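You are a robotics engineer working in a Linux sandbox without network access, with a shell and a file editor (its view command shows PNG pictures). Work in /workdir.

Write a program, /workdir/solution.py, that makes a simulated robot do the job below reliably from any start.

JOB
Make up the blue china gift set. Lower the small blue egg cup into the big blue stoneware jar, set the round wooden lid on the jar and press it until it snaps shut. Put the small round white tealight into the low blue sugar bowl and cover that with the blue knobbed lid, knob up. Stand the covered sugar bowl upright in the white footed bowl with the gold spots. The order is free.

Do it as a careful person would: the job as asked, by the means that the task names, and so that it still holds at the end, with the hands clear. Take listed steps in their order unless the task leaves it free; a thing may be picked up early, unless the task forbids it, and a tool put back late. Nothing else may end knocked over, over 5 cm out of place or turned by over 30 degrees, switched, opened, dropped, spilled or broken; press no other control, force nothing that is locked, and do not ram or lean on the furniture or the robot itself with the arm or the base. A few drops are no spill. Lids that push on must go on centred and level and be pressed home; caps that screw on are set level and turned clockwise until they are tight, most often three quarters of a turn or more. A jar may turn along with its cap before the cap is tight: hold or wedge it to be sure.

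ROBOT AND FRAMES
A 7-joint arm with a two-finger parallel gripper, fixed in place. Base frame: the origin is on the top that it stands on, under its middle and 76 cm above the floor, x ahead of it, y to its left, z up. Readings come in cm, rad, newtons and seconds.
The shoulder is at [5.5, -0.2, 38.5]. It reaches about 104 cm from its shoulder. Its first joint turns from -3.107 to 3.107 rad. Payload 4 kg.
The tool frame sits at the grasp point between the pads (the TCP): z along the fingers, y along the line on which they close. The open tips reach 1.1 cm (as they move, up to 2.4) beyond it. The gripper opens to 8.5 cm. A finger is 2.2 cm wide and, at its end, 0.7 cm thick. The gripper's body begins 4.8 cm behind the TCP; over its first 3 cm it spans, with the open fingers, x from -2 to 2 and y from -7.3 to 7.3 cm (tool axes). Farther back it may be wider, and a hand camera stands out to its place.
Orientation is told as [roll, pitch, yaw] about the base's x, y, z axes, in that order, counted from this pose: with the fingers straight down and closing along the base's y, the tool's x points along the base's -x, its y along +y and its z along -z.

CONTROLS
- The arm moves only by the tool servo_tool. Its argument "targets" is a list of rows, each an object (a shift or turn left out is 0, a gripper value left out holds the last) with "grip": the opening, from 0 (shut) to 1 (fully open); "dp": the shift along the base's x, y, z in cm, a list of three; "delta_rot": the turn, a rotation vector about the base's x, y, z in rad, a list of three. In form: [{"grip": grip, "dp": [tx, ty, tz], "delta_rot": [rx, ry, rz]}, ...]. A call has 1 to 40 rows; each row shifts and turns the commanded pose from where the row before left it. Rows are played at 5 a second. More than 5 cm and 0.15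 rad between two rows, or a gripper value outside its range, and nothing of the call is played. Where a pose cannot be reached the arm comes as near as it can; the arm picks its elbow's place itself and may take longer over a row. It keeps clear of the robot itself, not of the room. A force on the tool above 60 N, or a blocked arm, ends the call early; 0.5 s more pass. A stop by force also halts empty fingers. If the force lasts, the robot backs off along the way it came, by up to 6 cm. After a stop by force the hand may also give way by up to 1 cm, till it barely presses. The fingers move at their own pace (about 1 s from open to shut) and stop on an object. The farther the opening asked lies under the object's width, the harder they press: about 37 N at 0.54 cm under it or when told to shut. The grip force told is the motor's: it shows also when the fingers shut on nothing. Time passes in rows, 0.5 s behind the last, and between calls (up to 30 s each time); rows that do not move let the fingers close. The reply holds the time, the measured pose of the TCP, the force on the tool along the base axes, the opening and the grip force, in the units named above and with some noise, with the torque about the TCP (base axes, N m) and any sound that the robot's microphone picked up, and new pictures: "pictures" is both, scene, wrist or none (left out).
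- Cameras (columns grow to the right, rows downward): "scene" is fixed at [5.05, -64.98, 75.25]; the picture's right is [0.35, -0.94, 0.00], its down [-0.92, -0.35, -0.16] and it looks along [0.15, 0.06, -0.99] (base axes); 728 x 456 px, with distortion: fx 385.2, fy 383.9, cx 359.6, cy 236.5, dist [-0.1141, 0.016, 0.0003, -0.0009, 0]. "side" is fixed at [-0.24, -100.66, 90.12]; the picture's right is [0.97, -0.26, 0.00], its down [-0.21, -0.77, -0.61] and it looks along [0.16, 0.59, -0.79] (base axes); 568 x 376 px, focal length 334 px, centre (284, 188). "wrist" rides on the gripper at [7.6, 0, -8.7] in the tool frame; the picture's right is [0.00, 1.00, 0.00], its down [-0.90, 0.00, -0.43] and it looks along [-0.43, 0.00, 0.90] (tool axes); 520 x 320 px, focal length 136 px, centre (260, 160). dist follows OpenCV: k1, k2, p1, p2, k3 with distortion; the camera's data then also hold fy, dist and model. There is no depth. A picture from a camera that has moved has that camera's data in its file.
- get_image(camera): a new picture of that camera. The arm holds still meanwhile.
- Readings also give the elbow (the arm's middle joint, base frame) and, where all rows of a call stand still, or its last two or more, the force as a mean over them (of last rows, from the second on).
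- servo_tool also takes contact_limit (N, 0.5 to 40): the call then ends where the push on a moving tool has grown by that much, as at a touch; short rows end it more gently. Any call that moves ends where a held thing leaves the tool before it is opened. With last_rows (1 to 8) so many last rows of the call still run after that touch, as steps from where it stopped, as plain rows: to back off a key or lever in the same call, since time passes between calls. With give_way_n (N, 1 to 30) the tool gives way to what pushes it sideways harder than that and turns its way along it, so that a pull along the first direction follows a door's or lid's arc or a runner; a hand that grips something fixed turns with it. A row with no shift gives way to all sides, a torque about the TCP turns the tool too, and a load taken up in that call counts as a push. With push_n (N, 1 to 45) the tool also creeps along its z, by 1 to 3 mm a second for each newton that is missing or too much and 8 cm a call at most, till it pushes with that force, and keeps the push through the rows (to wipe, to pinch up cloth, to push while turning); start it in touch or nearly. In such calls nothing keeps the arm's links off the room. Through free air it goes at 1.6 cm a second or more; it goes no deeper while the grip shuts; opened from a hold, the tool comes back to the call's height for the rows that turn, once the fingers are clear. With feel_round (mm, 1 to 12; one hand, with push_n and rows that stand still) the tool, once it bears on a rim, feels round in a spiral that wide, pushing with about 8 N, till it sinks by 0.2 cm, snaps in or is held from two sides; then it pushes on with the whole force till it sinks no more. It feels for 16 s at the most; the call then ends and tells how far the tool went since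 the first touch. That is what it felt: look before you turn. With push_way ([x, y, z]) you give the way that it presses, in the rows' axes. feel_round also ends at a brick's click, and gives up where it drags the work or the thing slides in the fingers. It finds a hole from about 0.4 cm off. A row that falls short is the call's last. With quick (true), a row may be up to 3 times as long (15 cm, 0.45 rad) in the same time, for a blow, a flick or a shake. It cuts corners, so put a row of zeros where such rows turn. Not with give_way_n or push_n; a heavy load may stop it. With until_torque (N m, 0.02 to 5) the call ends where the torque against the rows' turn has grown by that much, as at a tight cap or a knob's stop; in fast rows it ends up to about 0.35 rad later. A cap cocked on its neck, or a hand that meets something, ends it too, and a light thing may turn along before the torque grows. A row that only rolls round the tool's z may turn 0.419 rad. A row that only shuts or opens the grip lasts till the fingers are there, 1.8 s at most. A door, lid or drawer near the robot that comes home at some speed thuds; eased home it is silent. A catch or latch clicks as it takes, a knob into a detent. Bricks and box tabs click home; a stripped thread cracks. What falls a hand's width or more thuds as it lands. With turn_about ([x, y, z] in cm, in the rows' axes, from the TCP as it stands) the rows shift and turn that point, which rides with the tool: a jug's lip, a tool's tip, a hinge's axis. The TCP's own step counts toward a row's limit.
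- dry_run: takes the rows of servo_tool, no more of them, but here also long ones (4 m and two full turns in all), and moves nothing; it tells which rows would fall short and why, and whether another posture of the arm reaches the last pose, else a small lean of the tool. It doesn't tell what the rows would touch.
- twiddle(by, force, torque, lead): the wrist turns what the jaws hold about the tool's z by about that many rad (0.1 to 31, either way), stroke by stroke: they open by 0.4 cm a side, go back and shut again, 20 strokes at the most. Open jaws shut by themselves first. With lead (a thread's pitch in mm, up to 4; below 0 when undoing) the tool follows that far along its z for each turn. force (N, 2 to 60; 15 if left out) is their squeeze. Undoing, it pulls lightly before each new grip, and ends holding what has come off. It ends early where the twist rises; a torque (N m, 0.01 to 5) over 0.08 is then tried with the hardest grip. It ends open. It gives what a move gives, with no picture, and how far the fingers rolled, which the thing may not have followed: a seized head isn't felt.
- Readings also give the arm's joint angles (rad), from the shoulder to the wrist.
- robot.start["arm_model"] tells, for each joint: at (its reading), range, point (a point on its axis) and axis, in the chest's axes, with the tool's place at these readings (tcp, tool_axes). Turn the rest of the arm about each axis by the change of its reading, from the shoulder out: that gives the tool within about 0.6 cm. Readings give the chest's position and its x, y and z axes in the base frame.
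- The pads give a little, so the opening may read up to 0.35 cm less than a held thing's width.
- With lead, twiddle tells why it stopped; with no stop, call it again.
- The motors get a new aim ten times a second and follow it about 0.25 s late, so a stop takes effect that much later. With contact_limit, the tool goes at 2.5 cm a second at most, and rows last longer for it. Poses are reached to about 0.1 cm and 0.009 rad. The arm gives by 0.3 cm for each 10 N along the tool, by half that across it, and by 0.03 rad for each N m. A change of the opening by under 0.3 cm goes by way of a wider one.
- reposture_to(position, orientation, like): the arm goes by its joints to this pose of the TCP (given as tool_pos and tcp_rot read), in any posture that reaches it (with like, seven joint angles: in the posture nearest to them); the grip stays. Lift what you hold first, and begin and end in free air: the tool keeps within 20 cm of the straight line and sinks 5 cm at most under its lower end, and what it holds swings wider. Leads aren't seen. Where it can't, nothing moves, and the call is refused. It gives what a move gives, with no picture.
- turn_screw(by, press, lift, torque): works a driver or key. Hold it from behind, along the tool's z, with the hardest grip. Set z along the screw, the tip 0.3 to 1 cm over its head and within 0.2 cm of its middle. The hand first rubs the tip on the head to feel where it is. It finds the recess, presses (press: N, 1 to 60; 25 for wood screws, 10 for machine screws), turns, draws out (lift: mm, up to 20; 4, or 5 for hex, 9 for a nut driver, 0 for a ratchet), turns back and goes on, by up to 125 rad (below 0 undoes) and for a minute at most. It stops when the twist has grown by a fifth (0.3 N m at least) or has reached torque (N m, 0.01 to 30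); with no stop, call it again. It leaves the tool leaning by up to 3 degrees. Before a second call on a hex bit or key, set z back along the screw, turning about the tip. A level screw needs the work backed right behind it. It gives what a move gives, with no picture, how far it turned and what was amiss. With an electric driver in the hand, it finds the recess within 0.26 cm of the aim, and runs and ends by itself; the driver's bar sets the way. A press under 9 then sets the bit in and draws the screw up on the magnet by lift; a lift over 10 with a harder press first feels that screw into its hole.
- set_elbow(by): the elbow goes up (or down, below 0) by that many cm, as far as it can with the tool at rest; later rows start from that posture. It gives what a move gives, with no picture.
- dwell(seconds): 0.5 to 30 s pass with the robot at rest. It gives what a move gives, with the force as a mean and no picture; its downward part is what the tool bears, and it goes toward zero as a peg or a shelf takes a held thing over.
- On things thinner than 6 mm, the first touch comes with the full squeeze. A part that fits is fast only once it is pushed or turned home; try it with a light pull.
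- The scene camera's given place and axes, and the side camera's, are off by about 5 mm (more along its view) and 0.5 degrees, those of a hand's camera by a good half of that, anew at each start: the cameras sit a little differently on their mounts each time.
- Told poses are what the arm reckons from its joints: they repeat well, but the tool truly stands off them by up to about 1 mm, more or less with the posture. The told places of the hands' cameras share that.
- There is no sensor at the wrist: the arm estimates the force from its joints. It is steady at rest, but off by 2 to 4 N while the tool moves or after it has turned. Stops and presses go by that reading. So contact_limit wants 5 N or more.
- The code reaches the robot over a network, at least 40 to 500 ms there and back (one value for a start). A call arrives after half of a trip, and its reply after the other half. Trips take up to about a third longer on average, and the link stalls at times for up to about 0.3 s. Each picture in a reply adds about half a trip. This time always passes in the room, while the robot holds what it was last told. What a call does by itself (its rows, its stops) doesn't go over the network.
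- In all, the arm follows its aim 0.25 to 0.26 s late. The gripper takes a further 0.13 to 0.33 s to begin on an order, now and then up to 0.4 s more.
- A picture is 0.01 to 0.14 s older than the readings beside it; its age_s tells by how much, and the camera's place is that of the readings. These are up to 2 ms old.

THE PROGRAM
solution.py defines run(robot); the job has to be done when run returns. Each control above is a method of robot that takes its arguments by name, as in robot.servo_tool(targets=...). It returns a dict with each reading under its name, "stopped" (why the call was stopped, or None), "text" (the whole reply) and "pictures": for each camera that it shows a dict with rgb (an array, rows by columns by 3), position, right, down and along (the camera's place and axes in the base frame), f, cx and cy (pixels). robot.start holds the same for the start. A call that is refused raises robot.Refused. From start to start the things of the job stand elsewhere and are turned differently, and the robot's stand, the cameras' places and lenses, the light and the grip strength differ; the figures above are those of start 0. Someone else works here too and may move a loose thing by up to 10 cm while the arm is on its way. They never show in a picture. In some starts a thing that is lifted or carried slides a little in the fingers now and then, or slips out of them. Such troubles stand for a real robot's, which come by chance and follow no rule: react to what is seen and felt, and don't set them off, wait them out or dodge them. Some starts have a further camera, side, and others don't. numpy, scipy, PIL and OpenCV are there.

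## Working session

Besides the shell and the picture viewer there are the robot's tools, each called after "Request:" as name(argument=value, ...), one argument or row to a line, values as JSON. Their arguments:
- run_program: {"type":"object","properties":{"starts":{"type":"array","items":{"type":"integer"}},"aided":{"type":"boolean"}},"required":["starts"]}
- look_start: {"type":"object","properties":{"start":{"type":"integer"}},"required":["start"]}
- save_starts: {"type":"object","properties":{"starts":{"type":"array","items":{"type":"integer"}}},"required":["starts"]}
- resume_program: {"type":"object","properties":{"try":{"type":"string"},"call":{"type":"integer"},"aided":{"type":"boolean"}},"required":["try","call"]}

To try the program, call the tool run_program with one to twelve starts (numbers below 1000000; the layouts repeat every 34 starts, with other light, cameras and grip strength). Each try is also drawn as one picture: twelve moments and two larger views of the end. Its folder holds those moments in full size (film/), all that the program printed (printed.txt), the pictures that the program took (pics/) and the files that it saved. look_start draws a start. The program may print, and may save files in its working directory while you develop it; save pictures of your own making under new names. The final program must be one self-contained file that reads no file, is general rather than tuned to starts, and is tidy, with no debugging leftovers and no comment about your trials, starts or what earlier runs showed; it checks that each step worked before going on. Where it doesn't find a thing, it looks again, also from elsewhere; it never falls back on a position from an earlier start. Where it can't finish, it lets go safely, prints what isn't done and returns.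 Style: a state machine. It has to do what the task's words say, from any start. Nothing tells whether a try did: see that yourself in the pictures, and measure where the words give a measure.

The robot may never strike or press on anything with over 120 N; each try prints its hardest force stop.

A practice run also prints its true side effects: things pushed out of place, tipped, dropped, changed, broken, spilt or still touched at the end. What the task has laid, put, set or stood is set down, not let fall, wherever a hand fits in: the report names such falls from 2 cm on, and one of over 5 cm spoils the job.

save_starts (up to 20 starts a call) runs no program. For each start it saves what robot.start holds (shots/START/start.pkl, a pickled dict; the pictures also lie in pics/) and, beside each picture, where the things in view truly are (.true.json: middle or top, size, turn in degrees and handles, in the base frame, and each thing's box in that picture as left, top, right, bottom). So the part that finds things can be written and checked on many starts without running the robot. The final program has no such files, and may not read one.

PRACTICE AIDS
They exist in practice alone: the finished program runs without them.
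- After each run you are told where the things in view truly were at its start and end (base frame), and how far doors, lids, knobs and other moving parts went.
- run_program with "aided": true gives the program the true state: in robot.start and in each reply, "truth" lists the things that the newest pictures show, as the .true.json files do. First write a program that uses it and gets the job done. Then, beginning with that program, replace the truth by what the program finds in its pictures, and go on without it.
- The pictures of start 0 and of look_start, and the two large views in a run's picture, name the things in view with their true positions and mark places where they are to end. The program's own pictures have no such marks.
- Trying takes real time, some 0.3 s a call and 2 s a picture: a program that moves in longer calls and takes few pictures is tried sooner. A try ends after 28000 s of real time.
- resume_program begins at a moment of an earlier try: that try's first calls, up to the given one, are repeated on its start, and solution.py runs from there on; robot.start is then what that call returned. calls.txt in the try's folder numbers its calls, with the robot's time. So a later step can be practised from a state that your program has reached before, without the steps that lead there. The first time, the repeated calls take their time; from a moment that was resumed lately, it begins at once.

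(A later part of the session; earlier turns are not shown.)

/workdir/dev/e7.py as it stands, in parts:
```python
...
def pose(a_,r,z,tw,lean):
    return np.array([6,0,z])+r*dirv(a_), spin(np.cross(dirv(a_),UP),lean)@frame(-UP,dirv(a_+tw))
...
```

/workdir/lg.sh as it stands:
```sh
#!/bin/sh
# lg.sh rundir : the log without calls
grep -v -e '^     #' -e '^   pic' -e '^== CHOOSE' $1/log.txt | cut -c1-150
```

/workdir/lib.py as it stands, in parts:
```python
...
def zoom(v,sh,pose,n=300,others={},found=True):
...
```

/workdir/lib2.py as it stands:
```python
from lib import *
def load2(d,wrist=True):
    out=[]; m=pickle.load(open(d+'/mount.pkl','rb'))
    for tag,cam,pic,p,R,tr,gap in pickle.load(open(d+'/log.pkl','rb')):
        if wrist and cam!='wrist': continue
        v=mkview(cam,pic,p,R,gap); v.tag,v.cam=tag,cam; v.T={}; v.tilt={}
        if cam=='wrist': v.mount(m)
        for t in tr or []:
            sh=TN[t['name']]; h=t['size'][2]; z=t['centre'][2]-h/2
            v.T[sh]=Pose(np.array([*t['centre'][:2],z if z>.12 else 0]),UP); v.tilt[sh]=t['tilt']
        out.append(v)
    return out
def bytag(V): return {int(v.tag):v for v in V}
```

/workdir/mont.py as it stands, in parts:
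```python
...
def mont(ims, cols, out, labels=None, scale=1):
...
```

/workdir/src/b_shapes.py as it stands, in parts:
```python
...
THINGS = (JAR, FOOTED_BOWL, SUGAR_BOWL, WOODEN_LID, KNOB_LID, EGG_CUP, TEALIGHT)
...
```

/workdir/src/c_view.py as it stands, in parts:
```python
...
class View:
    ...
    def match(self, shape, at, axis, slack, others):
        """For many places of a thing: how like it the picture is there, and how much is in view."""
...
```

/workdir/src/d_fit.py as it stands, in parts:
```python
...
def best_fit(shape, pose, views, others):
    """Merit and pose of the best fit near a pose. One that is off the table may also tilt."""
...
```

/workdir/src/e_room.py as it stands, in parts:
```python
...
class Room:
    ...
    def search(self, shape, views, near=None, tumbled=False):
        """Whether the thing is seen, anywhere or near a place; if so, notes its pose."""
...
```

Request:
run_program(
  starts=[2,4,5,6,7,8,9,10,11,12],
  aided=true,
)

```text
start 2: the program ran to its end; ended at 411 s after 256 calls; force stops 0; side effects: none; picture: runs/018_start2/film.png
truly, at the start (base frame, cm): blue egg cup middle [26.8, 11.8, 3.1], turned 174.0 degrees; stoneware jar middle [36.8, -28.5, 6.1], turned -143.0 degrees; tealight middle [53.2, -38.1, 0.9], turned -43.0 degrees; sugar bowl middle [70.4, -34.6, 3.3], turned 130.0 degrees; sugar bowl lid middle [51.3, -21.3, 1.8], turned -159.0 degrees; footed bowl middle [55.5, -52.3, 3.4], turned 135.0 degrees; lid middle [38.9, -10.6, 1.4], turned 135.0 degrees
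truly, at the end (base frame, cm): blue egg cup middle [38.7, -27.5, 3.5], turned 29.0 degrees; stoneware jar middle [36.9, -28.5, 6.1], turned -142.0 degrees; sugar bowl middle [55.6, -52.6, 6.3], turned 99.0 degrees; sugar bowl lid middle [55.7, -52.5, 10.7], turned 179.0 degrees; footed bowl middle [55.6, -52.6, 3.4], turned 133.0 degrees; lid middle [36.9, -28.5, 12.7], turned 134.0 degrees; driftwood lamp middle [22.4, -20.9, 4.3], turned 43.0 degrees; woven basket middle [18.3, -42.2, 8.7], turned 135.0 degrees; fringed towel middle [18.6, -41.5, 2.0], its own corners [[18.8, -50.0, 2.3], [10.0, -41.4, 1.6], [9.5, -42.0, 3.7], [18.4, -50.3, 3.3]], 26% lying open; towel tassel middle [12.1, -35.4, 2.2]; round wooden tray middle [18.0, -41.5, 1.1], turned 135.0 degrees; plastic wrap middle [29.4, -52.4, 3.8]; towel tassel middle [10.9, -36.6, 2.2]; espresso cup middle [30.3, -51.7, 3.7], turned 135.0 degrees; towel tassel middle [9.9, -37.8, 2.1]; square saucer middle [29.4, -52.4, 0.7], turned 137.0 degrees
truly, parts that move: purse flap turns from 0 (shut) to 165 (open) degrees: 165 at the start, 165 to 165 on the way, 165 at the end; lamp switch slides from 0 (shut) to 7 (open) mm: 0 at the start, 0 to 0 on the way, 0 at the end; right long flap turns from 0 (shut) to 150 (open) degrees: 104 at the start, 104 to 104 on the way, 104 at the end; near short flap turns from 0 (shut) to 150 (open) degrees: 104 at the start, 104 to 104 on the way, 104 at the end; far short flap turns from 0 (shut) to 150 (open) degrees: 104 at the start, 104 to 104 on the way, 104 at the end
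grasp: the tealight is not in the fingers
grasp: the fingers met something on the way to the tealight
grasp: the fingers met something on the way to the tealight
The gift set is made up.

start 4: the program ran to its end; ended at 315 s after 187 calls; force stops 0; side effects: none; picture: runs/018_start4/film.png
truly, at the start (base frame, cm): blue egg cup middle [8.5, 24.5, 3.1], turned -162.0 degrees; stoneware jar middle [50.1, 8.6, 6.1], turned -86.0 degrees; tealight middle [66.0, 3.8, 0.9], turned 0.0 degrees; sugar bowl middle [70.4, 20.2, 3.3], turned -131.0 degrees; sugar bowl lid middle [50.6, 23.0, 1.8], turned -122.0 degrees; footed bowl middle [76.3, 2.2, 3.4], turned 180.0 degrees; woven basket middle [42.8, -16.9, 8.7], turned -180.0 degrees; driftwood lamp middle [30.7, 1.1, 4.3], turned 88.0 degrees; towel tassel middle [34.7, -10.2, 2.2]; plastic wrap middle [57.9, -16.3, 3.8]; fringed towel middle [42.5, -16.2, 2.0], its own corners [[48.6, -22.1, 2.3], [36.3, -22.2, 1.6], [36.4, -22.9, 3.7], [48.6, -22.5, 3.3]], 26% lying open; towel tassel middle [34.2, -11.4, 1.8]; towel tassel middle [33.7, -13.1, 2.0]; espresso cup middle [57.9, -15.2, 3.7], turned 180.0 degrees; towel tassel middle [33.6, -14.6, 2.2]; round wooden tray middle [42.0, -16.7, 1.1], turned 180.0 degrees
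truly, at the end (base frame, cm): blue egg cup middle [50.6, 10.4, 3.5], turned 101.0 degrees; stoneware jar middle [50.1, 8.6, 6.1], turned -86.0 degrees; sugar bowl middle [76.2, 2.2, 6.3], turned -143.0 degrees; sugar bowl lid middle [76.1, 2.5, 10.7], turned -146.0 degrees; footed bowl middle [76.3, 2.2, 3.4], turned -180.0 degrees; lid middle [50.1, 8.6, 12.6], turned 180.0 degrees; driftwood lamp middle [30.7, 1.1, 4.3], turned 88.0 degrees; towel tassel middle [34.7, -10.2, 2.2]; woven basket middle [42.8, -16.9, 8.7], turned -180.0 degrees; towel tassel middle [34.2, -11.4, 1.8]; towel tassel middle [33.7, -13.1, 2.0]; fringed towel middle [42.5, -16.2, 2.0], its own corners [[48.6, -22.1, 2.3], [36.3, -22.2, 1.6], [36.4, -22.9, 3.7], [48.6, -22.5, 3.3]], 26% lying open; towel tassel middle [33.6, -14.6, 2.2]; plastic wrap middle [57.9, -16.3, 3.8]; round wooden tray middle [42.0, -16.7, 1.1], turned 180.0 degrees; towel tassel middle [33.6, -16.5, 2.2]
truly, parts that move: purse flap turns from 0 (shut) to 165 (open) degrees: 165 at the start, 165 to 165 on the way, 165 at the end; lamp switch slides from 0 (shut) to 7 (open) mm: 0 at the start, 0 to 0 on the way, 0 at the end; right long flap turns from 0 (shut) to 150 (open) degrees: 104 at the start, 104 to 104 on the way, 104 at the end; parcel scale tare button slides from 0 (shut) to 2 (open) mm: -0 at the start, -0 to -0 on the way, -0 at the end
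The gift set is made up.

start 5: the program ran to its end; ended at 336 s after 203 calls; force stops 0; side effects: none; picture: runs/018_start5/film.png
truly, at the start (base frame, cm): blue egg cup middle [17.5, 23.8, 3.1], turned 148.0 degrees; stoneware jar middle [50.7, 4.0, 6.1], turned 56.0 degrees; tealight middle [63.6, -2.9, 0.9], turned 45.0 degrees; sugar bowl middle [70.9, 19.3, 3.3], turned -12.0 degrees; sugar bowl lid middle [48.2, 21.1, 1.8], turned -167.0 degrees; footed bowl middle [76.3, 2.3, 3.4], turned -180.0 degrees; lid middle [35.0, 20.0, 1.4], turned 180.0 degrees
truly, at the end (base frame, cm): blue egg cup middle [51.1, 6.0, 3.5], turned -84.0 degrees; stoneware jar middle [50.7, 4.0, 6.1], turned 57.0 degrees; sugar bowl middle [76.2, 2.3, 6.3], turned -33.0 degrees; sugar bowl lid middle [75.9, 2.5, 10.7], turned 171.0 degrees; footed bowl middle [76.3, 2.2, 3.4], turned -180.0 degrees; lid middle [50.7, 4.0, 12.7], turned 180.0 degrees; driftwood lamp middle [30.6, 1.1, 4.3], turned 88.0 degrees; woven basket middle [42.8, -16.9, 8.7], turned -180.0 degrees; towel tassel middle [34.7, -10.1, 2.2]; towel tassel middle [34.2, -11.3, 1.8]; towel tassel middle [33.7, -13.1, 2.0]; fringed towel middle [42.5, -16.1, 2.0], its own corners [[48.6, -22.0, 2.3], [36.3, -22.2, 1.6], [36.4, -22.9, 3.7], [48.6, -22.5, 3.3]], 26% lying open; towel tassel middle [33.6, -14.6, 2.2]; plastic wrap middle [57.9, -16.3, 3.8]; round wooden tray middle [42.0, -16.6, 1.1], turned 180.0 degrees; towel tassel middle [33.6, -16.5, 2.2]
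truly, parts that move: lamp switch slides from 0 (shut) to 7 (open) mm: 0 at the start, 0 to 0 on the way, 0 at the end; purse flap turns from 0 (shut) to 165 (open) degrees: 165 at the start, 165 to 165 on the way, 165 at the end; right long flap turns from 0 (shut) to 150 (open) degrees: 104 at the start, 104 to 104 on the way, 104 at the end; near short flap turns from 0 (shut) to 150 (open) degrees: 104 at the start, 104 to 104 on the way, 104 at the end; far short flap turns from 0 (shut) to 150 (open) degrees: 104 at the start, 104 to 104 on the way, 104 at the end
carry: the sugar bowl is not in the fingers
The gift set is made up.

start 6: the program ran to its end; ended at 327 s after 187 calls; force stops 0; side effects: none; picture: runs/018_start6/film.png
truly, at the start (base frame, cm): blue egg cup middle [14.3, 24.2, 3.1], turned -5.0 degrees; stoneware jar middle [47.0, 0.2, 6.1], turned -178.0 degrees; tealight middle [61.7, 0.2, 0.9], turned 172.0 degrees; sugar bowl middle [70.6, 24.4, 3.3], turned 87.0 degrees; sugar bowl lid middle [54.5, 14.2, 1.8], turned 31.0 degrees; footed bowl middle [76.3, 2.2, 3.4], turned 180.0 degrees; woven basket middle [42.8, -16.9, 8.7], turned -180.0 degrees; plastic wrap middle [57.9, -16.3, 3.8]; fringed towel middle [42.5, -16.2, 2.0], its own corners [[48.6, -22.1, 2.3], [36.3, -22.2, 1.6], [36.4, -22.9, 3.7], [48.6, -22.5, 3.3]], 26% lying open; towel tassel middle [34.7, -10.2, 2.2]; espresso cup middle [57.9, -15.2, 3.7], turned 180.0 degrees; towel tassel middle [33.6, -14.6, 2.2]; towel tassel middle [33.7, -13.1, 2.0]; towel tassel middle [34.2, -11.4, 1.8]; towel tassel middle [33.6, -16.5, 2.2]; round wooden tray middle [42.0, -16.7, 1.1], turned 180.0 degrees
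truly, at the end (base frame, cm): blue egg cup middle [48.9, 0.9, 3.5], turned 65.0 degrees; stoneware jar middle [47.0, 0.2, 6.1], turned -178.0 degrees; sugar bowl middle [76.3, 2.2, 6.3], turned 48.0 degrees; sugar bowl lid middle [76.2, 2.5, 10.7], turned 18.0 degrees; footed bowl middle [76.3, 2.2, 3.4], turned -180.0 degrees; lid middle [47.0, 0.2, 12.6], turned -177.0 degrees; woven basket middle [42.8, -16.9, 8.7], turned -180.0 degrees; driftwood lamp middle [30.7, 1.1, 4.3], turned 88.0 degrees; towel tassel middle [34.7, -10.2, 2.2]; towel tassel middle [34.2, -11.4, 1.8]; towel tassel middle [33.7, -13.1, 2.0]; fringed towel middle [42.5, -16.2, 2.0], its own corners [[48.6, -22.1, 2.3], [36.3, -22.2, 1.6], [36.4, -22.9, 3.7], [48.6, -22.5, 3.3]], 26% lying open; towel tassel middle [33.6, -14.6, 2.2]; plastic wrap middle [57.9, -16.3, 3.8]; round wooden tray middle [42.0, -16.7, 1.1], turned 180.0 degrees; towel tassel middle [33.6, -16.5, 2.2]
truly, parts that move: lamp switch slides from 0 (shut) to 7 (open) mm: 0 at the start, 0 to 0 on the way, 0 at the end; purse flap turns from 0 (shut) to 165 (open) degrees: 165 at the start, 165 to 165 on the way, 165 at the end; right long flap turns from 0 (shut) to 150 (open) degrees: 104 at the start, 104 to 104 on the way, 104 at the end; centre contact slides from 0 (shut) to 2 (open) mm: -0 at the start, -0 to -0 on the way, -0 at the end; far short flap turns from 0 (shut) to 150 (open) degrees: 104 at the start, 104 to 104 on the way, 104 at the end; near short flap turns from 0 (shut) to 150 (open) degrees: 104 at the start, 104 to 104 on the way, 104 at the end
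The gift set is made up.

start 7: the program ran to its end; ended at 389 s after 188 calls; force stops 0; side effects: none; picture: runs/018_start7/film.png
truly, at the start (base frame, cm): blue egg cup middle [16.4, 20.5, 3.1], turned -14.0 degrees; stoneware jar middle [49.8, 1.8, 6.1], turned 83.0 degrees; tealight middle [65.7, 1.7, 0.9], turned -73.0 degrees; sugar bowl middle [80.9, 26.4, 3.3], turned -174.0 degrees; sugar bowl lid middle [47.6, 24.1, 1.8], turned 52.0 degrees; footed bowl middle [76.3, 2.2, 3.4], turned 180.0 degrees; woven basket middle [42.8, -16.9, 8.7], turned -180.0 degrees; plastic wrap middle [57.9, -16.3, 3.8]; espresso cup middle [57.9, -15.2, 3.7], turned 180.0 degrees; square saucer middle [57.8, -16.3, 0.7], turned -178.0 degrees; fringed towel middle [42.5, -16.2, 2.0], its own corners [[48.6, -22.1, 2.3], [36.3, -22.2, 1.6], [36.4, -22.9, 3.7], [48.6, -22.5, 3.3]], 26% lying open; round wooden tray middle [42.0, -16.7, 1.1], turned 180.0 degrees; towel tassel middle [34.7, -10.2, 2.2]; towel tassel middle [34.2, -11.4, 1.8]; towel tassel middle [33.7, -13.1, 2.0]; towel tassel middle [33.6, -14.6, 2.2]
truly, at the end (base frame, cm): blue egg cup middle [50.2, 3.5, 3.5], turned -85.0 degrees; stoneware jar middle [49.8, 1.8, 6.1], turned 83.0 degrees; sugar bowl middle [76.2, 2.3, 6.3], turned -168.0 degrees; sugar bowl lid middle [76.2, 2.4, 10.7], turned 21.0 degrees; footed bowl middle [76.2, 2.2, 3.4], turned 180.0 degrees; lid middle [49.8, 1.8, 12.7], turned -179.0 degrees; driftwood lamp middle [30.7, 1.1, 4.3], turned 88.0 degrees; woven basket middle [42.8, -16.9, 8.7], turned -180.0 degrees; towel tassel middle [34.7, -10.2, 2.2]; towel tassel middle [34.2, -11.4, 1.8]; towel tassel middle [33.7, -13.1, 2.0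]; fringed towel middle [42.5, -16.2, 2.0], its own corners [[48.6, -22.1, 2.3], [36.3, -22.2, 1.6], [36.4, -22.9, 3.7], [48.6, -22.5, 3.3]], 26% lying open; towel tassel middle [33.6, -14.6, 2.2]; plastic wrap middle [57.9, -16.3, 3.8]; round wooden tray middle [42.0, -16.7, 1.1], turned 180.0 degrees; towel tassel middle [33.6, -16.5, 2.2]
truly, parts that move: lamp switch slides from 0 (shut) to 7 (open) mm: 0 at the start, 0 to 0 on the way, 0 at the end; right long flap turns from 0 (shut) to 150 (open) degrees: 104 at the start, 104 to 104 on the way, 104 at the end; near short flap turns from 0 (shut) to 150 (open) degrees: 104 at the start, 104 to 104 on the way, 104 at the end; purse flap turns from 0 (shut) to 165 (open) degrees: 165 at the start, 165 to 165 on the way, 165 at the end; far short flap turns from 0 (shut) to 150 (open) degrees: 104 at the start, 104 to 104 on the way, 104 at the end
The gift set is made up.

start 8: the program ran to its end; ended at 361 s after 222 calls; force stops 0; side effects: none; picture: runs/018_start8/film.png
truly, at the start (base frame, cm): blue egg cup middle [18.6, 27.3, 3.1], turned -16.0 degrees; stoneware jar middle [49.0, 2.3, 6.1], turned 59.0 degrees; tealight middle [65.6, -1.8, 0.9], turned 1.0 degrees; sugar bowl middle [71.0, 20.7, 3.3], turned 43.0 degrees; sugar bowl lid middle [57.9, 19.5, 1.8], turned 134.0 degrees; footed bowl middle [76.3, 2.2, 3.4], turned 180.0 degrees; lid middle [35.0, 20.0, 1.4], turned 180.0 degrees
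truly, at the end (base frame, cm): blue egg cup middle [49.9, 4.0, 3.5], turned -75.0 degrees; stoneware jar middle [49.0, 2.3, 6.1], turned 59.0 degrees; sugar bowl middle [76.3, 2.2, 6.3], turned 3.0 degrees; sugar bowl lid middle [76.0, 2.5, 10.7], turned 115.0 degrees; footed bowl middle [76.2, 2.2, 3.4], turned -180.0 degrees; lid middle [49.0, 2.3, 12.7], turned -179.0 degrees; driftwood lamp middle [30.7, 1.1, 4.3], turned 88.0 degrees; woven basket middle [42.8, -16.9, 8.7], turned -180.0 degrees; towel tassel middle [34.7, -10.2, 2.2]; towel tassel middle [34.2, -11.4, 1.8]; towel tassel middle [33.7, -13.1, 2.0]; fringed towel middle [42.5, -16.2, 2.0], its own corners [[48.6, -22.1, 2.3], [36.3, -22.2, 1.6], [36.4, -22.9, 3.7], [48.6, -22.5, 3.3]], 26% lying open; towel tassel middle [33.6, -14.6, 2.2]; plastic wrap middle [57.9, -16.3, 3.8]; towel tassel middle [33.6, -16.5, 2.2]; round wooden tray middle [42.0, -16.7, 1.1], turned 180.0 degrees
truly, parts that move: lamp switch slides from 0 (shut) to 7 (open) mm: 0 at the start, 0 to 0 on the way, 0 at the end; purse flap turns from 0 (shut) to 165 (open) degrees: 165 at the start, 165 to 165 on the way, 165 at the end; right long flap turns from 0 (shut) to 150 (open) degrees: 104 at the start, 104 to 104 on the way, 104 at the end; far short flap turns from 0 (shut) to 150 (open) degrees: 104 at the start, 104 to 104 on the way, 104 at the end; near short flap turns from 0 (shut) to 150 (open) degrees: 104 at the start, 104 to 104 on the way, 104 at the end
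grasp: the knobbed lid is not in the fingers
carry: the knobbed lid is not in the fingers
The gift set is made up.

start 9: the program ran to its end; ended at 438 s after 244 calls; force stops 0; side effects: none; picture: runs/018_start9/film.png
truly, at the start (base frame, cm): blue egg cup middle [8.1, 25.9, 3.1], turned 11.0 degrees; stoneware jar middle [48.5, 10.4, 6.1], turned 81.0 degrees; tealight middle [72.4, 15.8, 0.9], turned 170.0 degrees; sugar bowl middle [63.3, 11.2, 3.3], turned 174.0 degrees; sugar bowl lid middle [48.1, 24.2, 1.8], turned -80.0 degrees; footed bowl middle [76.3, 2.2, 3.4], turned 180.0 degrees; lid middle [35.0, 20.0, 1.4], turned 180.0 degrees
truly, at the end (base frame, cm): blue egg cup middle [48.4, 12.3, 3.5], turned 136.0 degrees; stoneware jar middle [48.5, 10.4, 6.1], turned 81.0 degrees; sugar bowl middle [76.3, 2.2, 6.3], turned 162.0 degrees; sugar bowl lid middle [76.0, 2.6, 10.7], turned -114.0 degrees; footed bowl middle [76.3, 2.2, 3.4], turned -180.0 degrees; lid middle [48.5, 10.4, 12.6], turned -180.0 degrees; driftwood lamp middle [30.7, 1.1, 4.3], turned 88.0 degrees; towel tassel middle [34.7, -10.2, 2.2]; towel tassel middle [34.2, -11.4, 1.8]; woven basket middle [42.8, -16.9, 8.7], turned -180.0 degrees; towel tassel middle [33.7, -13.1, 2.0]; towel tassel middle [33.6, -14.6, 2.2]; fringed towel middle [42.5, -16.2, 2.0], its own corners [[48.6, -22.1, 2.3], [36.3, -22.2, 1.6], [36.4, -22.9, 3.7], [48.6, -22.5, 3.3]], 26% lying open
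truly, parts that move: parcel scale tare button slides from 0 (shut) to 2 (open) mm: -0 at the start, -0 to -0 on the way, -0 at the end; purse flap turns from 0 (shut) to 165 (open) degrees: 165 at the start, 165 to 165 on the way, 165 at the end; lamp switch slides from 0 (shut) to 7 (open) mm: 0 at the start, 0 to 0 on the way, 0 at the end; right long flap turns from 0 (shut) to 150 (open) degrees: 104 at the start, 104 to 104 on the way, 104 at the end; near short flap turns from 0 (shut) to 150 (open) degrees: 104 at the start, 104 to 104 on the way, 104 at the end
grasp: the tealight is not in the fingers
slide: the arm did not get where it was sent
The gift set is made up.

start 10: the program ran to its end; ended at 345 s after 187 calls; force stops 0; side effects: none; picture: runs/018_start10/film.png
truly, at the start (base frame, cm): blue egg cup middle [23.5, 21.0, 3.1], turned 84.0 degrees; stoneware jar middle [51.4, 8.2, 6.1], turned 6.0 degrees; tealight middle [63.2, 5.2, 0.9], turned 83.0 degrees; sugar bowl middle [72.4, 25.5, 3.3], turned -66.0 degrees; sugar bowl lid middle [56.9, 26.3, 1.8], turned 74.0 degrees; footed bowl middle [76.3, 2.2, 3.4], turned 180.0 degrees; woven basket middle [42.8, -16.9, 8.7], turned -180.0 degrees; plastic wrap middle [57.9, -16.3, 3.8]; espresso cup middle [57.9, -15.2, 3.7], turned 180.0 degrees; fringed towel middle [42.5, -16.2, 2.0], its own corners [[48.6, -22.1, 2.3], [36.3, -22.2, 1.6], [36.4, -22.9, 3.7], [48.6, -22.5, 3.3]], 26% lying open; square saucer middle [57.8, -16.3, 0.7], turned -178.0 degrees; round wooden tray middle [42.0, -16.7, 1.1], turned 180.0 degrees; towel tassel middle [34.7, -10.2, 2.2]; towel tassel middle [33.6, -14.6, 2.2]; towel tassel middle [34.2, -11.4, 1.8]; towel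 tassel middle [33.7, -13.1, 2.0]
truly, at the end (base frame, cm): blue egg cup middle [50.4, 6.5, 3.5], turned 45.0 degrees; stoneware jar middle [51.4, 8.2, 6.1], turned 6.0 degrees; sugar bowl middle [76.3, 2.2, 6.3], turned -96.0 degrees; sugar bowl lid middle [76.3, 2.5, 10.7], turned 45.0 degrees; footed bowl middle [76.3, 2.2, 3.4], turned -180.0 degrees; lid middle [51.4, 8.2, 12.6], turned -178.0 degrees; driftwood lamp middle [30.7, 1.1, 4.3], turned 88.0 degrees; woven basket middle [42.8, -16.9, 8.7], turned -180.0 degrees; towel tassel middle [34.7, -10.2, 2.2]; towel tassel middle [34.2, -11.4, 1.8]; towel tassel middle [33.7, -13.1, 2.0]; fringed towel middle [42.5, -16.2, 2.0], its own corners [[48.6, -22.1, 2.3], [36.3, -22.2, 1.6], [36.4, -22.9, 3.7], [48.6, -22.5, 3.3]], 26% lying open; towel tassel middle [33.6, -14.6, 2.2]; plastic wrap middle [57.9, -16.3, 3.8]; round wooden tray middle [42.0, -16.7, 1.1], turned 180.0 degrees; towel tassel middle [33.6, -16.5, 2.2]
truly, parts that move: lamp switch slides from 0 (shut) to 7 (open) mm: 0 at the start, 0 to 0 on the way, 0 at the end; purse flap turns from 0 (shut) to 165 (open) degrees: 165 at the start, 165 to 165 on the way, 165 at the end; right long flap turns from 0 (shut) to 150 (open) degrees: 104 at the start, 104 to 104 on the way, 104 at the end; far short flap turns from 0 (shut) to 150 (open) degrees: 104 at the start, 104 to 104 on the way, 104 at the end; near short flap turns from 0 (shut) to 150 (open) degrees: 104 at the start, 104 to 104 on the way, 104 at the end
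The gift set is made up.

start 11: the program ran to its end; ended at 360 s after 205 calls; force stops 0; side effects: blue egg cup was dropped, not set down; picture: runs/018_start11/film.png
truly, at the start (base frame, cm): blue egg cup middle [25.2, -18.1, 3.1], turned 41.0 degrees; stoneware jar middle [7.9, -49.8, 6.1], turned -156.0 degrees; tealight middle [6.6, -61.8, 0.9], turned -51.0 degrees; sugar bowl middle [21.5, -70.9, 3.3], turned -55.0 degrees; sugar bowl lid middle [26.5, -49.5, 1.8], turned 15.0 degrees; footed bowl middle [2.3, -76.2, 3.4], turned 90.0 degrees; woven basket middle [-16.9, -42.8, 8.7], turned 90.0 degrees; fringed towel middle [-16.1, -42.5, 2.0], its own corners [[-22.0, -48.6, 2.3], [-22.2, -36.4, 1.6], [-22.9, -36.4, 3.7], [-22.5, -48.6, 3.3]], 26% lying open; towel tassel middle [-18.2, -33.7, 2.2]; towel tassel middle [-19.7, -33.7, 2.1]; towel tassel middle [-16.5, -33.6, 2.2]; towel tassel middle [-21.5, -34.1, 1.8]; towel tassel middle [-14.6, -33.6, 2.2]; towel tassel middle [-13.1, -33.7, 2.0]; round wooden tray middle [-16.6, -42.1, 1.1], turned 90.0 degrees; towel tassel middle [-10.1, -34.7, 2.2]
truly, at the end (base frame, cm): blue egg cup middle [6.9, -50.9, 2.7], turned -123.0 degrees; stoneware jar middle [7.9, -49.8, 6.1], turned -156.0 degrees; sugar bowl middle [2.3, -76.2, 6.3], turned -54.0 degrees; sugar bowl lid middle [2.6, -76.1, 10.7], turned 22.0 degrees; footed bowl middle [2.3, -76.3, 3.4], turned 90.0 degrees; lid middle [7.9, -49.8, 12.7], turned 89.0 degrees; driftwood lamp middle [1.1, -30.6, 4.3], turned -2.0 degrees; towel tassel middle [-10.1, -34.7, 2.2]; woven basket middle [-16.9, -42.8, 8.7], turned 90.0 degrees; towel tassel middle [-13.1, -33.7, 2.0]; fringed towel middle [-16.1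, -42.5, 2.0], its own corners [[-22.0, -48.6, 2.3], [-22.2, -36.4, 1.6], [-22.9, -36.4, 3.7], [-22.5, -48.6, 3.3]], 26% lying open; round wooden tray middle [-16.6, -42.1, 1.1], turned 90.0 degrees; plastic wrap middle [-16.2, -57.9, 3.8]; espresso cup middle [-15.1, -58.0, 3.7], turned 90.0 degrees; square saucer middle [-16.3, -57.9, 0.7], turned 92.0 degrees
truly, parts that move: lamp switch slides from 0 (shut) to 7 (open) mm: 0 at the start, 0 to 0 on the way, 0 at the end; purse flap turns from 0 (shut) to 165 (open) degrees: 165 at the start, 165 to 165 on the way, 165 at the end; right long flap turns from 0 (shut) to 150 (open) degrees: 104 at the start, 104 to 104 on the way, 104 at the end; far short flap turns from 0 (shut) to 150 (open) degrees: 104 at the start, 104 to 104 on the way, 104 at the end; near short flap turns from 0 (shut) to 150 (open) degrees: 104 at the start, 104 to 104 on the way, 104 at the end
grasp: the knobbed lid is not in the fingers
set_down: the egg cup is not in the fingers
The gift set is made up.

start 12: the program ran to its end; ended at 417 s after 211 calls; force stops 0; side effects: none; picture: runs/018_start12/film.png
truly, at the start (base frame, cm): blue egg cup middle [1.7, 26.1, 3.1], turned 159.0 degrees; stoneware jar middle [45.5, 6.5, 6.1], turned -175.0 degrees; tealight middle [65.7, 1.3, 0.9], turned -9.0 degrees; sugar bowl middle [68.4, 23.2, 3.3], turned 55.0 degrees; sugar bowl lid middle [49.5, 24.1, 1.8], turned -61.0 degrees; footed bowl middle [76.3, 2.2, 3.4], turned 180.0 degrees; woven basket middle [42.8, -16.9, 8.7], turned -180.0 degrees; towel tassel middle [33.7, -19.7, 2.1]; towel tassel middle [33.6, -18.2, 2.2]; fringed towel middle [42.5, -16.2, 2.0], its own corners [[48.6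, -22.1, 2.3], [36.3, -22.2, 1.6], [36.4, -22.9, 3.7], [48.6, -22.5, 3.3]], 26% lying open; towel tassel middle [34.1, -21.6, 1.8]; towel tassel middle [33.6, -16.5, 2.2]; towel tassel middle [33.6, -14.6, 2.2]; towel tassel middle [33.7, -13.1, 2.0]; round wooden tray middle [42.0, -16.7, 1.1], turned 180.0 degrees; towel tassel middle [34.7, -10.2, 2.2]
truly, at the end (base frame, cm): blue egg cup middle [45.1, 4.7, 3.5], turned 91.0 degrees; stoneware jar middle [45.5, 6.5, 6.1], turned -175.0 degrees; sugar bowl middle [76.2, 2.2, 6.3], turned 6.0 degrees; sugar bowl lid middle [76.1, 2.3, 10.7], turned -101.0 degrees; footed bowl middle [76.2, 2.2, 3.4], turned -180.0 degrees; lid middle [45.5, 6.5, 12.7], turned -178.0 degrees; driftwood lamp middle [30.7, 1.1, 4.3], turned 88.0 degrees; towel tassel middle [34.7, -10.2, 2.2]; woven basket middle [42.8, -16.9, 8.7], turned -180.0 degrees; towel tassel middle [34.2, -11.4, 1.8]; towel tassel middle [33.7, -13.1, 2.0]; towel tassel middle [33.6, -14.6, 2.2]; fringed towel middle [42.5, -16.2, 2.0], its own corners [[48.6, -22.1, 2.3], [36.3, -22.2, 1.6], [36.4, -22.9, 3.7], [48.6, -22.5, 3.3]], 26% lying open; towel tassel middle [33.6, -16.5, 2.2]; round wooden tray middle [42.0, -16.7, 1.1], turned 180.0 degrees; plastic wrap middle [57.9, -16.3, 3.8]
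truly, parts that move: purse flap turns from 0 (shut) to 165 (open) degrees: 165 at the start, 165 to 165 on the way, 165 at the end; lamp switch slides from 0 (shut) to 7 (open) mm: 0 at the start, 0 to 0 on the way, 0 at the end; right long flap turns from 0 (shut) to 150 (open) degrees: 104 at the start, 104 to 104 on the way, 104 at the end; far short flap turns from 0 (shut) to 150 (open) degrees: 104 at the start, 104 to 104 on the way, 104 at the end; near short flap turns from 0 (shut) to 150 (open) degrees: 104 at the start, 104 to 104 on the way, 104 at the end; parcel scale tare button slides from 0 (shut) to 2 (open) mm: -0 at the start, -0 to -0 on the way, -0 at the end
grasp: the knobbed lid is not in the fingers
The gift set is made up.
```

```bash
cd /workdir && cat > hic.sh <<'EOF'
#!/bin/sh
# hic.sh N rundirs : N lines before each mishap
n=$1; shift
for d in "$@"; do echo "--- $d"; grep -v -e '^   pic' -e 'gift set is made' $d/log.txt | grep -B$n '^!!' | cut -c1-140; done
EOF
chmod +x hic.sh; ./hic.sh 18 runs/018_start11 | tail -22; ./hic.sh 5 runs/018_start2 runs/018_start5 runs/018_start8 runs/018_start9 runs/018_start12; grep -A14 'set_down: the egg' runs/018_start11/log.txt | cut -c1-140 | tail -4
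```

```text
     #77 servo 1  t 139.9 [26.43, -49.11, 4.55] F [0.1, 0.6, 0.5] gap 0.0  
!! grasp: the knobbed lid is not in the fingers
--
   plan [ 27.2  -17.23   6.99] att [0.  0.  2.6] 
     #118 servo 33  t 201.5 [27.28, -17.21, 16.19] F [0.5, -0.7, -0.6] gap 2.03  
   confirm True merit 0.71 view 0.88 egg cup [ 25.18 -18.01   3.1 ] tilt 0.0 | err [-0.02  0.09  0.  ] true tilt 0
   follow_up unsure [] stale []
     #122 servo 1  t 203.1 [27.13, -17.3, 16.2] F [0.7, -0.7, -0.2] gap 2.03  
     #123 servo 19 L t 207.7 [27.2, -17.37, 7.09] F [-2.0, 0.9, -1.3] gap 2.03  
     #124 servo 1  t 209.1 [27.01, -17.36, 7.19] F [-2.1, -0.2, 6.4] gap 0.68  
     #125 servo 1  t 210.0 [27.17, -17.36, 7.88] F [-1.9, -0.4, -1.0] gap 0.65  
     #126 servo 1  t 211.1 [27.2, -17.38, 8.92] F [-0.7, 1.2, -0.8] gap 0.65  
== CARRY egg cup cpu 34
     #127 servo 25  t 216.8 [12.89, -44.82, 20.94] F [-0.9, 1.5, 0.3] gap 0.61  
   confirm True merit 0.73 view 1.00 jar [  7.87 -49.66   6.12] tilt 0.0 | err [-0.03  0.14  0.02] true tilt 0
     #129 servo 5  t 218.7 [7.79, -49.66, 21.41] F [-1.2, 1.6, -1.6] gap 0.61  
   missing False merit 0.58 view 0.69 jar [  7.87 -49.66   6.12] tilt 0.0 | err [-0.03  0.14  0.02] true tilt 0
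== SET_DOWN egg cup cpu 34
     #131 servo 1  t 219.8 [7.79, -49.67, 21.46] F [-2.3, 0.8, -1.0] gap 0.0 in row 1: the held thing left the tool;  {'heard': 'thud'}
     #132 servo 1  t 220.6 [7.81, -49.7, 21.48] F [-2.8, 0.9, -0.8] gap 0.0  
     #133 servo 1 L t 221.4 [7.95, -49.65, 21.33] F [0.0, 0.3, -0.2] gap 0.0  
!! set_down: the egg cup is not in the fingers
--- runs/018_start2
   confirm True merit 1.05 view 1.00 tealight [ 53.33 -38.11   0.85] tilt 0.0 | err [ 0.13 -0.01 -0.05] true tilt 0
   follow_up unsure [] stale []
     #23 servo 1  t 61.7 [53.31, -38.11, 13.59] F [-7.0, 0.5, -1.3] gap 5.28  
     #24 servo 22 L t 66.7 [53.24, -38.03, 2.59] F [2.8, 0.5, 1.1] gap 5.28  
     #25 servo 1  t 68.5 [53.32, -38.04, 2.57] F [0.9, 1.6, 0.3] gap 0.0  
!! grasp: the tealight is not in the fingers
--
   search True merit 1.05 view 0.63 tealight [ 55.61 -45.33   0.85] tilt 0.0 | err [ 0.01  0.07 -0.05] true tilt 0
   follow_up unsure [] stale []
     #50 servo 6  t 94.1 [55.63, -45.26, 11.16] F [1.0, 1.3, 0.5] gap 5.24  
     #51 servo 17 L t 96.2 [55.62, -45.17, 8.62] F [1.1, -0.5, 0.9] gap 5.28 in row 7: the force on the tool changed  
     #52 servo 20 L t 97.4 [55.6, -45.26, 8.64] F [0.1, 0.2, 0.1] gap 5.28 in row 3: the force on the tool changed  
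!! grasp: the fingers met something on the way to the tealight
--
   search True merit 1.06 view 0.63 tealight [ 55.62 -45.31   0.85] tilt 0.0 | err [ 0.02  0.09 -0.05] true tilt 0
   follow_up unsure [] stale []
     #71 servo 6  t 119.5 [55.69, -45.06, 11.18] F [-0.7, -0.7, -1.0] gap 5.24  
     #72 servo 17 L t 121.6 [55.6, -45.16, 8.56] F [-0.5, 1.2, -0.2] gap 5.28 in row 8: the force on the tool changed  
     #73 servo 20 L t 122.8 [55.63, -45.19, 8.46] F [-1.3, -1.2, 1.8] gap 5.24 in row 3: the force on the tool changed  
!! grasp: the fingers met something on the way to the tealight
--- runs/018_start5
     #52 servo 1  t 99.0 [68.58, 16.51, 8.15] F [-0.4, 0.8, -1.9] gap 0.72  
     #53 servo 1  t 99.8 [68.55, 16.51, 9.23] F [-1.2, 0.4, -2.9] gap 0.72  
   confirm True merit 0.67 view 0.56 sugar bowl [71.17 19.34  5.2 ] tilt 4.6 | err [ 0.17  0.04 -0.1 ] true tilt 3
== CARRY sugar bowl cpu 26
     #55 servo 7  t 102.2 [69.95, 8.02, 15.82] F [2.1, -0.4, 2.8] gap 0.0  
!! carry: the sugar bowl is not in the fingers
--- runs/018_start8
     #75 servo 1  t 135.2 [57.88, 19.52, 13.79] F [-2.0, -0.4, -2.2] gap 3.44  
     #76 servo 19 L t 139.6 [57.92, 19.55, 4.64] F [-0.1, -0.6, -0.3] gap 3.44  
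     #77 servo 1  t 141.0 [57.92, 19.54, 4.67] F [1.6, -0.7, 0.0] gap 1.96  
     #78 servo 1  t 141.8 [57.86, 19.5, 5.44] F [1.9, -1.4, -1.7] gap 1.96  
     #79 servo 1  t 142.7 [57.97, 19.5, 6.57] F [1.6, -0.4, -1.7] gap 0.32  
!! grasp: the knobbed lid is not in the fingers
--
     #95 servo 1  t 163.2 [57.88, 19.67, 5.46] F [0.5, 1.0, -2.8] gap 2.0  
     #96 servo 1  t 164.1 [57.88, 19.62, 6.52] F [-0.8, 0.4, -1.7] gap 2.0  
   confirm True merit 0.81 view 0.69 knobbed lid [58.01 19.74  3.57] tilt 1.4 | err [ 0.01  0.14 -0.03] true tilt 1
== CARRY knobbed lid cpu 32
     #98 servo 11  t 167.5 [69.51, 8.4, 15.86] F [-1.0, -0.3, -1.8] gap 0.0 in row 11: the held thing left the tool; 
!! carry: the knobbed lid is not in the fingers
--- runs/018_start9
   confirm True merit 1.04 view 1.00 tealight [72.37 15.65  0.85] tilt 0.0 | err [-0.03 -0.15 -0.05] true tilt 0
   follow_up unsure [] stale []
     #23 servo 1  t 64.9 [72.32, 15.66, 12.77] F [0.1, -1.6, -0.7] gap 5.28  
     #24 servo 21 L t 69.8 [72.34, 15.7, 2.68] F [-1.6, 1.9, 1.8] gap 5.28  
     #25 servo 1  t 71.4 [72.36, 15.65, 2.7] F [-0.6, 1.0, 0.8] gap 0.0  
!! grasp: the tealight is not in the fingers
--
   missing False merit 0.84 view 1.00 wooden lid [34.97 19.92  1.35] tilt 0.0 | err [-0.03 -0.08 -0.05] true tilt 0
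     #149 servo 40 L t 266.9 [34.7, 19.0, 9.17] F [2.9, -2.6, 0.5] gap 4.19  
     #150 servo 26 L t 272.1 [34.7, 19.07, 5.17] F [-0.5, 0.2, 2.0] gap 4.19 in row 23: the force on the tool changed 
     #151 servo 1  t 273.0 [34.71, 19.09, 5.15] F [-1.0, 0.2, 5.8] gap 4.19  
     #152 servo 32  t 279.6 [16.53, 25.95, 5.13] F [3.6, -0.1, 3.3] gap 4.19  {'out of reach, approached as far as the arm can': "row 30 (ro
!! slide: the arm did not get where it was sent
--- runs/018_start12
   search True merit 0.51 view 1.00 knobbed lid [49.47 24.19  1.8 ] tilt 0.0 | err [-0.03  0.09  0.  ] true tilt 0
   follow_up unsure ['footed bowl'] stale []
     #82 servo 5  t 166.8 [49.35, 24.24, 11.86] F [0.9, -2.4, 0.6] gap 3.45  
     #83 servo 15 L t 170.7 [49.32, 24.23, 4.53] F [-0.5, 1.2, -0.8] gap 3.45  
     #84 servo 1  t 172.1 [49.32, 24.22, 4.54] F [-0.4, 0.7, -1.1] gap 0.0  
!! grasp: the knobbed lid is not in the fingers
   follow_up unsure ['footed bowl'] stale []
   search True merit 0.79 view 0.56 egg cup [  6.75 -51.     2.57] tilt 87.0 | err [-0.15 -0.1  -0.13] true tilt 87
== CHOOSE egg cup cpu 50
== SLIDE wooden lid cpu 50
```

```bash
cd /workdir && ./lg.sh runs/018_start2 | sed -n '12,50p' | grep -e plan -e '!!'; ./lg.sh runs/018_start9 | sed -n '/== SLIDE/,/== PINCH/p'; ./lg.sh runs/018_start5 | grep -A8 'carry: the sugar';  ./lg.sh runs/018_start8 | grep -A8 'carry: the knob'; ./lg.sh runs/018_start12 | grep -B12 'grasp: the knob'
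```

```text
!! grasp: the tealight is not in the fingers
   plan [ 55.62 -45.18   2.69] att [-0.06 -0.06 -0.83] 
!! grasp: the fingers met something on the way to the tealight
   plan [ 55.66 -45.15   2.69] att [-0.06 -0.06 -0.83] 
!! grasp: the fingers met something on the way to the tealight
   plan [ 55.63 -45.15   2.69] att [-0.06 -0.06 -0.83] 
== SLIDE wooden lid cpu 39
   follow_up unsure ['jar', 'footed bowl'] stale []
   confirm True merit 1.04 view 1.00 wooden lid [34.97 19.92  1.35] tilt 0.0 | err [-0.03 -0.08 -0.05] true tilt 0
   pinch Pinch(spot=array([14.96, 27.5 ,  0.  ]), ahead=array([ 0.34, -0.94, -0.  ]), hand=1.0, joints=array([ 1.71,  1.56,  0.21,  0.99,  0.15,  1.85
   missing False merit 0.84 view 1.00 wooden lid [34.97 19.92  1.35] tilt 0.0 | err [-0.03 -0.08 -0.05] true tilt 0
!! slide: the arm did not get where it was sent
== RECOVER wooden lid cpu 39
 = locate wooden lid
   follow_up unsure ['footed bowl'] stale []
   search False merit 0.00 view 1.00 wooden lid [34.97 19.92  1.35] tilt 0.0 | err [17.77 -6.78 -0.05] true tilt 0
   follow_up unsure ['jar', 'footed bowl'] stale []
   search True merit 0.91 view 1.00 wooden lid [17.08 26.63  1.35] tilt 0.0 | err [-0.12 -0.07 -0.05] true tilt 0
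== SLIDE wooden lid cpu 48
   follow_up unsure ['jar', 'footed bowl'] stale []
   confirm True merit 0.97 view 1.00 wooden lid [17.04 26.64  1.35] tilt 0.0 | err [-0.16 -0.06 -0.05] true tilt 0
   pinch Pinch(spot=array([17.04, 27.6 ,  0.  ]), ahead=array([ 0.34, -0.94, -0.  ]), hand=1.0, joints=array([ 1.68,  1.57,  0.23,  0.99,  0.17,  1.84
   missing False merit 0.74 view 0.81 wooden lid [17.04 26.64  1.35] tilt 0.0 | err [-0.16 -0.06 -0.05] true tilt 0
== SLIDE wooden lid cpu 48
   follow_up unsure ['footed bowl'] stale []
   confirm True merit 0.97 view 1.00 wooden lid [17.21 27.86  1.35] tilt 0.0 | err [ 0.01 -0.04 -0.05] true tilt 0
   pinch Pinch(spot=array([17.22, 27.67, -0.  ]), ahead=array([ 0.35, -0.94, -0.  ]), hand=1.0, joints=array([ 1.68,  1.57,  0.24,  0.99,  0.17,  1.84
== PINCH wooden lid cpu 49
!! carry: the sugar bowl is not in the fingers
== RECOVER sugar bowl cpu 26
 = locate sugar bowl
   follow_up unsure ['wooden lid', 'jar', 'egg cup'] stale ['tealight']
   search True merit 0.82 view 1.00 sugar bowl [69.22 11.6   3.27] tilt 0.0 | err [ 0.02  0.1  -0.03] true tilt 0
== GRASP sugar bowl cpu 28
   plan [67.36  8.37  7.34] att [ 0.    0.   -0.66] 
   confirm True merit 0.73 view 0.75 sugar bowl [69.22 11.59  3.27] tilt 0.0 | err [ 0.02  0.09 -0.03] true tilt 0
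   follow_up unsure [] stale []
!! carry: the knobbed lid is not in the fingers
== RECOVER knobbed lid cpu 32
 = locate knobbed lid
   follow_up unsure ['wooden lid', 'egg cup'] stale []
   search True merit 0.78 view 1.00 knobbed lid [67.06 11.39  1.8 ] tilt 0.0 | err [0.06 0.09 0.  ] true tilt 0
== GRASP knobbed lid cpu 34
   plan [66.92 11.44  4.58] att [-0.04 -0.08 -0.53] 
   confirm True merit 0.73 view 0.94 knobbed lid [67.07 11.38  1.8 ] tilt 0.0 | err [0.07 0.08 0.  ] true tilt 0
   follow_up unsure [] stale []
   confirm True merit 0.67 view 1.00 footed bowl [76.16  2.33  3.4 ] tilt 0.0 | err [-0.04  0.13  0.  ] true tilt 0
   confirm True merit 0.77 view 1.00 sugar bowl [76.12  2.31  6.19] tilt 1.0 | err [-0.08  0.11 -0.11] true tilt 0
   confirm True merit 1.03 view 1.00 tealight [76.29  2.39  4.72] tilt 0.3 | err [-0.01  0.09  0.02] true tilt 0
   misfit [ 0.09 -0.13  1.03]
== GRASP knobbed lid cpu 31
   plan [49.25 24.21  4.58] att [-0.06 -0.07 -0.69] 
   confirm False merit 0.24 view 1.00 knobbed lid [49.39 24.19  1.8 ] tilt 0.0 | err [-0.11  0.09  0.  ] true tilt 0
   search False merit 0.24 view 1.00 knobbed lid [49.39 24.19  1.8 ] tilt 0.0 | err [-0.11  0.09  0.  ] true tilt 0
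 = locate knobbed lid
   follow_up unsure ['footed bowl', 'egg cup'] stale []
   search True merit 0.51 view 1.00 knobbed lid [49.47 24.19  1.8 ] tilt 0.0 | err [-0.03  0.09  0.  ] true tilt 0
   follow_up unsure ['footed bowl'] stale []
!! grasp: the knobbed lid is not in the fingers
```

```bash
cd /workdir && grep -n -B1 -e 'merit 0.24' -e 'merit 0.51 view 1.00 knob' runs/018_start12/log.txt | head; cat runs/018_*/log.txt | grep -e 'confirm' -e 'search' -e 'missing' | awk '$4<0.5 {print $1,$2,$4,$6,$7,$8}' | sort | uniq -c | sort -k6 | head -50; grep -h 'follow_up' runs/018_*/log.txt | sort | uniq -c | sort -rn | head -20
```

```text
115-   pic 30 wrist
116:   confirm False merit 0.24 view 1.00 knobbed lid [49.39 24.19  1.8 ] tilt 0.0 | err [-0.11  0.09  0.  ] true tilt 0
117:   search False merit 0.24 view 1.00 knobbed lid [49.39 24.19  1.8 ] tilt 0.0 | err [-0.11  0.09  0.  ] true tilt 0
--
125-   follow_up unsure ['footed bowl', 'egg cup'] stale []
126:   search True merit 0.51 view 1.00 knobbed lid [49.47 24.19  1.8 ] tilt 0.0 | err [-0.03  0.09  0.  ] true tilt 0
--
243-   pic 60 wrist
244:   missing False merit 0.24 view 0.75 wooden lid [34.91 20.09  1.35] tilt 0.0 | err [-0.09  0.09 -0.05] true tilt 0
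      1 confirm True 0.44 1.00 egg cup
      1 confirm True 0.46 1.00 egg cup
      1 confirm True 0.47 1.00 egg cup
      1 confirm True 0.49 1.00 egg cup
      1 missing False 0.48 0.44 footed bowl
      1 missing False 0.42 0.69 jar [
      1 missing False 0.43 0.69 jar [
      1 missing False 0.49 0.63 jar [
      1 missing False 0.36 0.69 jar [45.45
      1 missing False 0.45 0.69 jar [46.99
      1 missing False 0.30 0.81 jar [48.44
      1 missing False 0.31 0.75 jar [48.44
      1 missing False 0.45 0.69 jar [49.01
      1 missing False 0.47 0.69 jar [49.01
      1 missing False 0.48 0.75 jar [49.83
      1 search True 0.41 0.31 jar [50.14
      1 missing False 0.48 0.69 jar [50.75
      1 missing False 0.35 0.75 jar [50.76
      1 missing False 0.38 0.75 jar [51.47
      1 missing False 0.49 0.75 jar [51.47
      1 confirm False 0.19 0.69 knobbed lid
      1 confirm False 0.24 1.00 knobbed lid
      1 confirm False 0.27 0.69 knobbed lid
      1 confirm False 0.29 0.69 knobbed lid
      1 confirm False 0.31 0.69 knobbed lid
      1 confirm True 0.42 0.63 knobbed lid
      1 confirm True 0.42 0.69 knobbed lid
      1 confirm True 0.44 0.75 knobbed lid
      1 confirm True 0.44 1.00 knobbed lid
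      1 confirm True 0.47 1.00 knobbed lid
      1 confirm True 0.48 1.00 knobbed lid
      1 search False 0.24 1.00 knobbed lid
      1 search True 0.47 1.00 knobbed lid
      2 confirm True 0.48 0.69 knobbed lid
      1 missing False 0.40 1.00 sugar bowl
      1 missing False 0.41 0.56 sugar bowl
      1 missing False 0.42 0.94 sugar bowl
      1 missing False 0.46 0.56 sugar bowl
      3 confirm False 0.00 0.00 tealight [
      3 search False 0.00 0.00 tealight [
      1 missing False 0.24 0.75 wooden lid
      1 missing False 0.29 0.75 wooden lid
      1 missing False 0.33 0.75 wooden lid
      1 missing False 0.46 0.75 wooden lid
      1 search False 0.00 1.00 wooden lid
     46    follow_up unsure [] stale []
     19    follow_up unsure ['jar', 'footed bowl'] stale []
     16    follow_up unsure ['footed bowl'] stale []
     11    follow_up unsure ['wooden lid', 'egg cup'] stale []
     11    follow_up unsure ['jar'] stale []
      7    follow_up unsure ['wooden lid', 'jar', 'egg cup'] stale []
      5    follow_up unsure ['wooden lid'] stale []
      3    follow_up unsure ['egg cup'] stale []
      3    follow_up unsure ['egg cup', 'wooden lid', 'knobbed lid'] stale []
      2    follow_up unsure ['wooden lid', 'footed bowl'] stale []
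      2    follow_up unsure ['wooden lid', 'egg cup', 'knobbed lid'] stale []
      2    follow_up unsure ['footed bowl', 'egg cup'] stale []
      2    follow_up unsure ['egg cup', 'wooden lid'] stale []
      2    follow_up unsure ['egg cup', 'footed bowl'] stale []
      1    follow_up unsure ['wooden lid', 'knobbed lid'] stale []
      1    follow_up unsure ['wooden lid', 'jar', 'egg cup'] stale ['tealight']
      1    follow_up unsure ['egg cup', 'wooden lid', 'jar'] stale []
      1    follow_up unsure ['egg cup', 'wooden lid', 'jar', 'knobbed lid'] stale []
```

```bash
cd /workdir && grep -B6 -A6 'search True merit 0.41 view 0.31 jar' runs/018_*/log.txt | grep -v '#' | cut -c1-160; grep -B3 -A3 'confirm False merit 0.00 view 0.00 tealight' runs/018_*/log.txt | grep -v '#' | cut -c1-160 | head -8; cat > t8.py <<'EOF'
from lib2 import *
import re,sys
ims=[];labs=[]
pat=sys.argv[2]; thr=float(sys.argv[3])
NM={s.name:s for s in THINGS}
for d in sorted(glob.glob(sys.argv[1])):
    V=None; last=None
    for l in open(d+'/log.txt'):
        m=re.match(r'   pic (\d+) wrist',l)
        if m: last=int(m.group(1))
        m=re.match(r'   (confirm|missing) \w+ merit (\S+) view \S+ ([a-z ]+) \[',l)
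        if m and re.search(pat,m.group(3)) and float(m.group(2))<thr:
            V=V or bytag(load2(d)); v=V[last]; sh=NM[m.group(3)]
            o={k:p for k,p in v.T.items() if k is not sh}; s,pose=best_fit(sh,v.T[sh],[v],o)
            ims.append(zoom(v,sh,pose,250,o)); labs.append('%s %d %.2f L%.2f'%(d[14:],last,s,v.match(sh,pose.at[None],pose.axis,.35,o)[0][0]))
mont(ims[:18],6,'v/a.png',labs[:18])
EOF
python t8.py 'runs/018_*' 'knob|egg' 0.48
```

```text
runs/018_start4/log.txt-   pic 61 wrist
runs/018_start4/log.txt-   pic 62 wrist
runs/018_start4/log.txt-   pic 63 wrist
runs/018_start4/log.txt:   search True merit 0.41 view 0.31 jar [50.14  8.7   6.12] tilt 0.0 | err [0.04 0.1  0.02] true tilt 0
runs/018_start4/log.txt-   follow_up unsure [] stale []
runs/018_start4/log.txt-   confirm True merit 0.81 view 1.00 wooden lid [50.16  8.73 12.57] tilt 0.2 | err [ 0.06  0.13 -0.03] true tilt 0
runs/018_start4/log.txt-   misfit [ 0.04 -0.13  0.22]
runs/018_start4/log.txt-== CHOOSE wooden lid cpu 36
runs/018_start4/log.txt-== FINISH wooden lid cpu 36
runs/018_start2/log.txt-   plan [ 55.62 -45.18   2.69] att [-0.06 -0.06 -0.83] 
runs/018_start2/log.txt-   pic 22 wrist
runs/018_start2/log.txt:   confirm False merit 0.00 view 0.00 tealight [ 55.62 -45.33   0.85] tilt 0.0 | err [ 0.02  0.07 -0.05] true tilt 0
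runs/018_start2/log.txt-   search False merit 0.00 view 0.00 tealight [ 55.62 -45.33   0.85] tilt 0.0 | err [ 0.02  0.07 -0.05] true tilt 0
runs/018_start2/log.txt- = locate tealight
--
runs/018_start2/log.txt-   plan [ 55.66 -45.15   2.69] att [-0.06 -0.06 -0.83] 
runs/018_start2/log.txt-   pic 31 wrist
```

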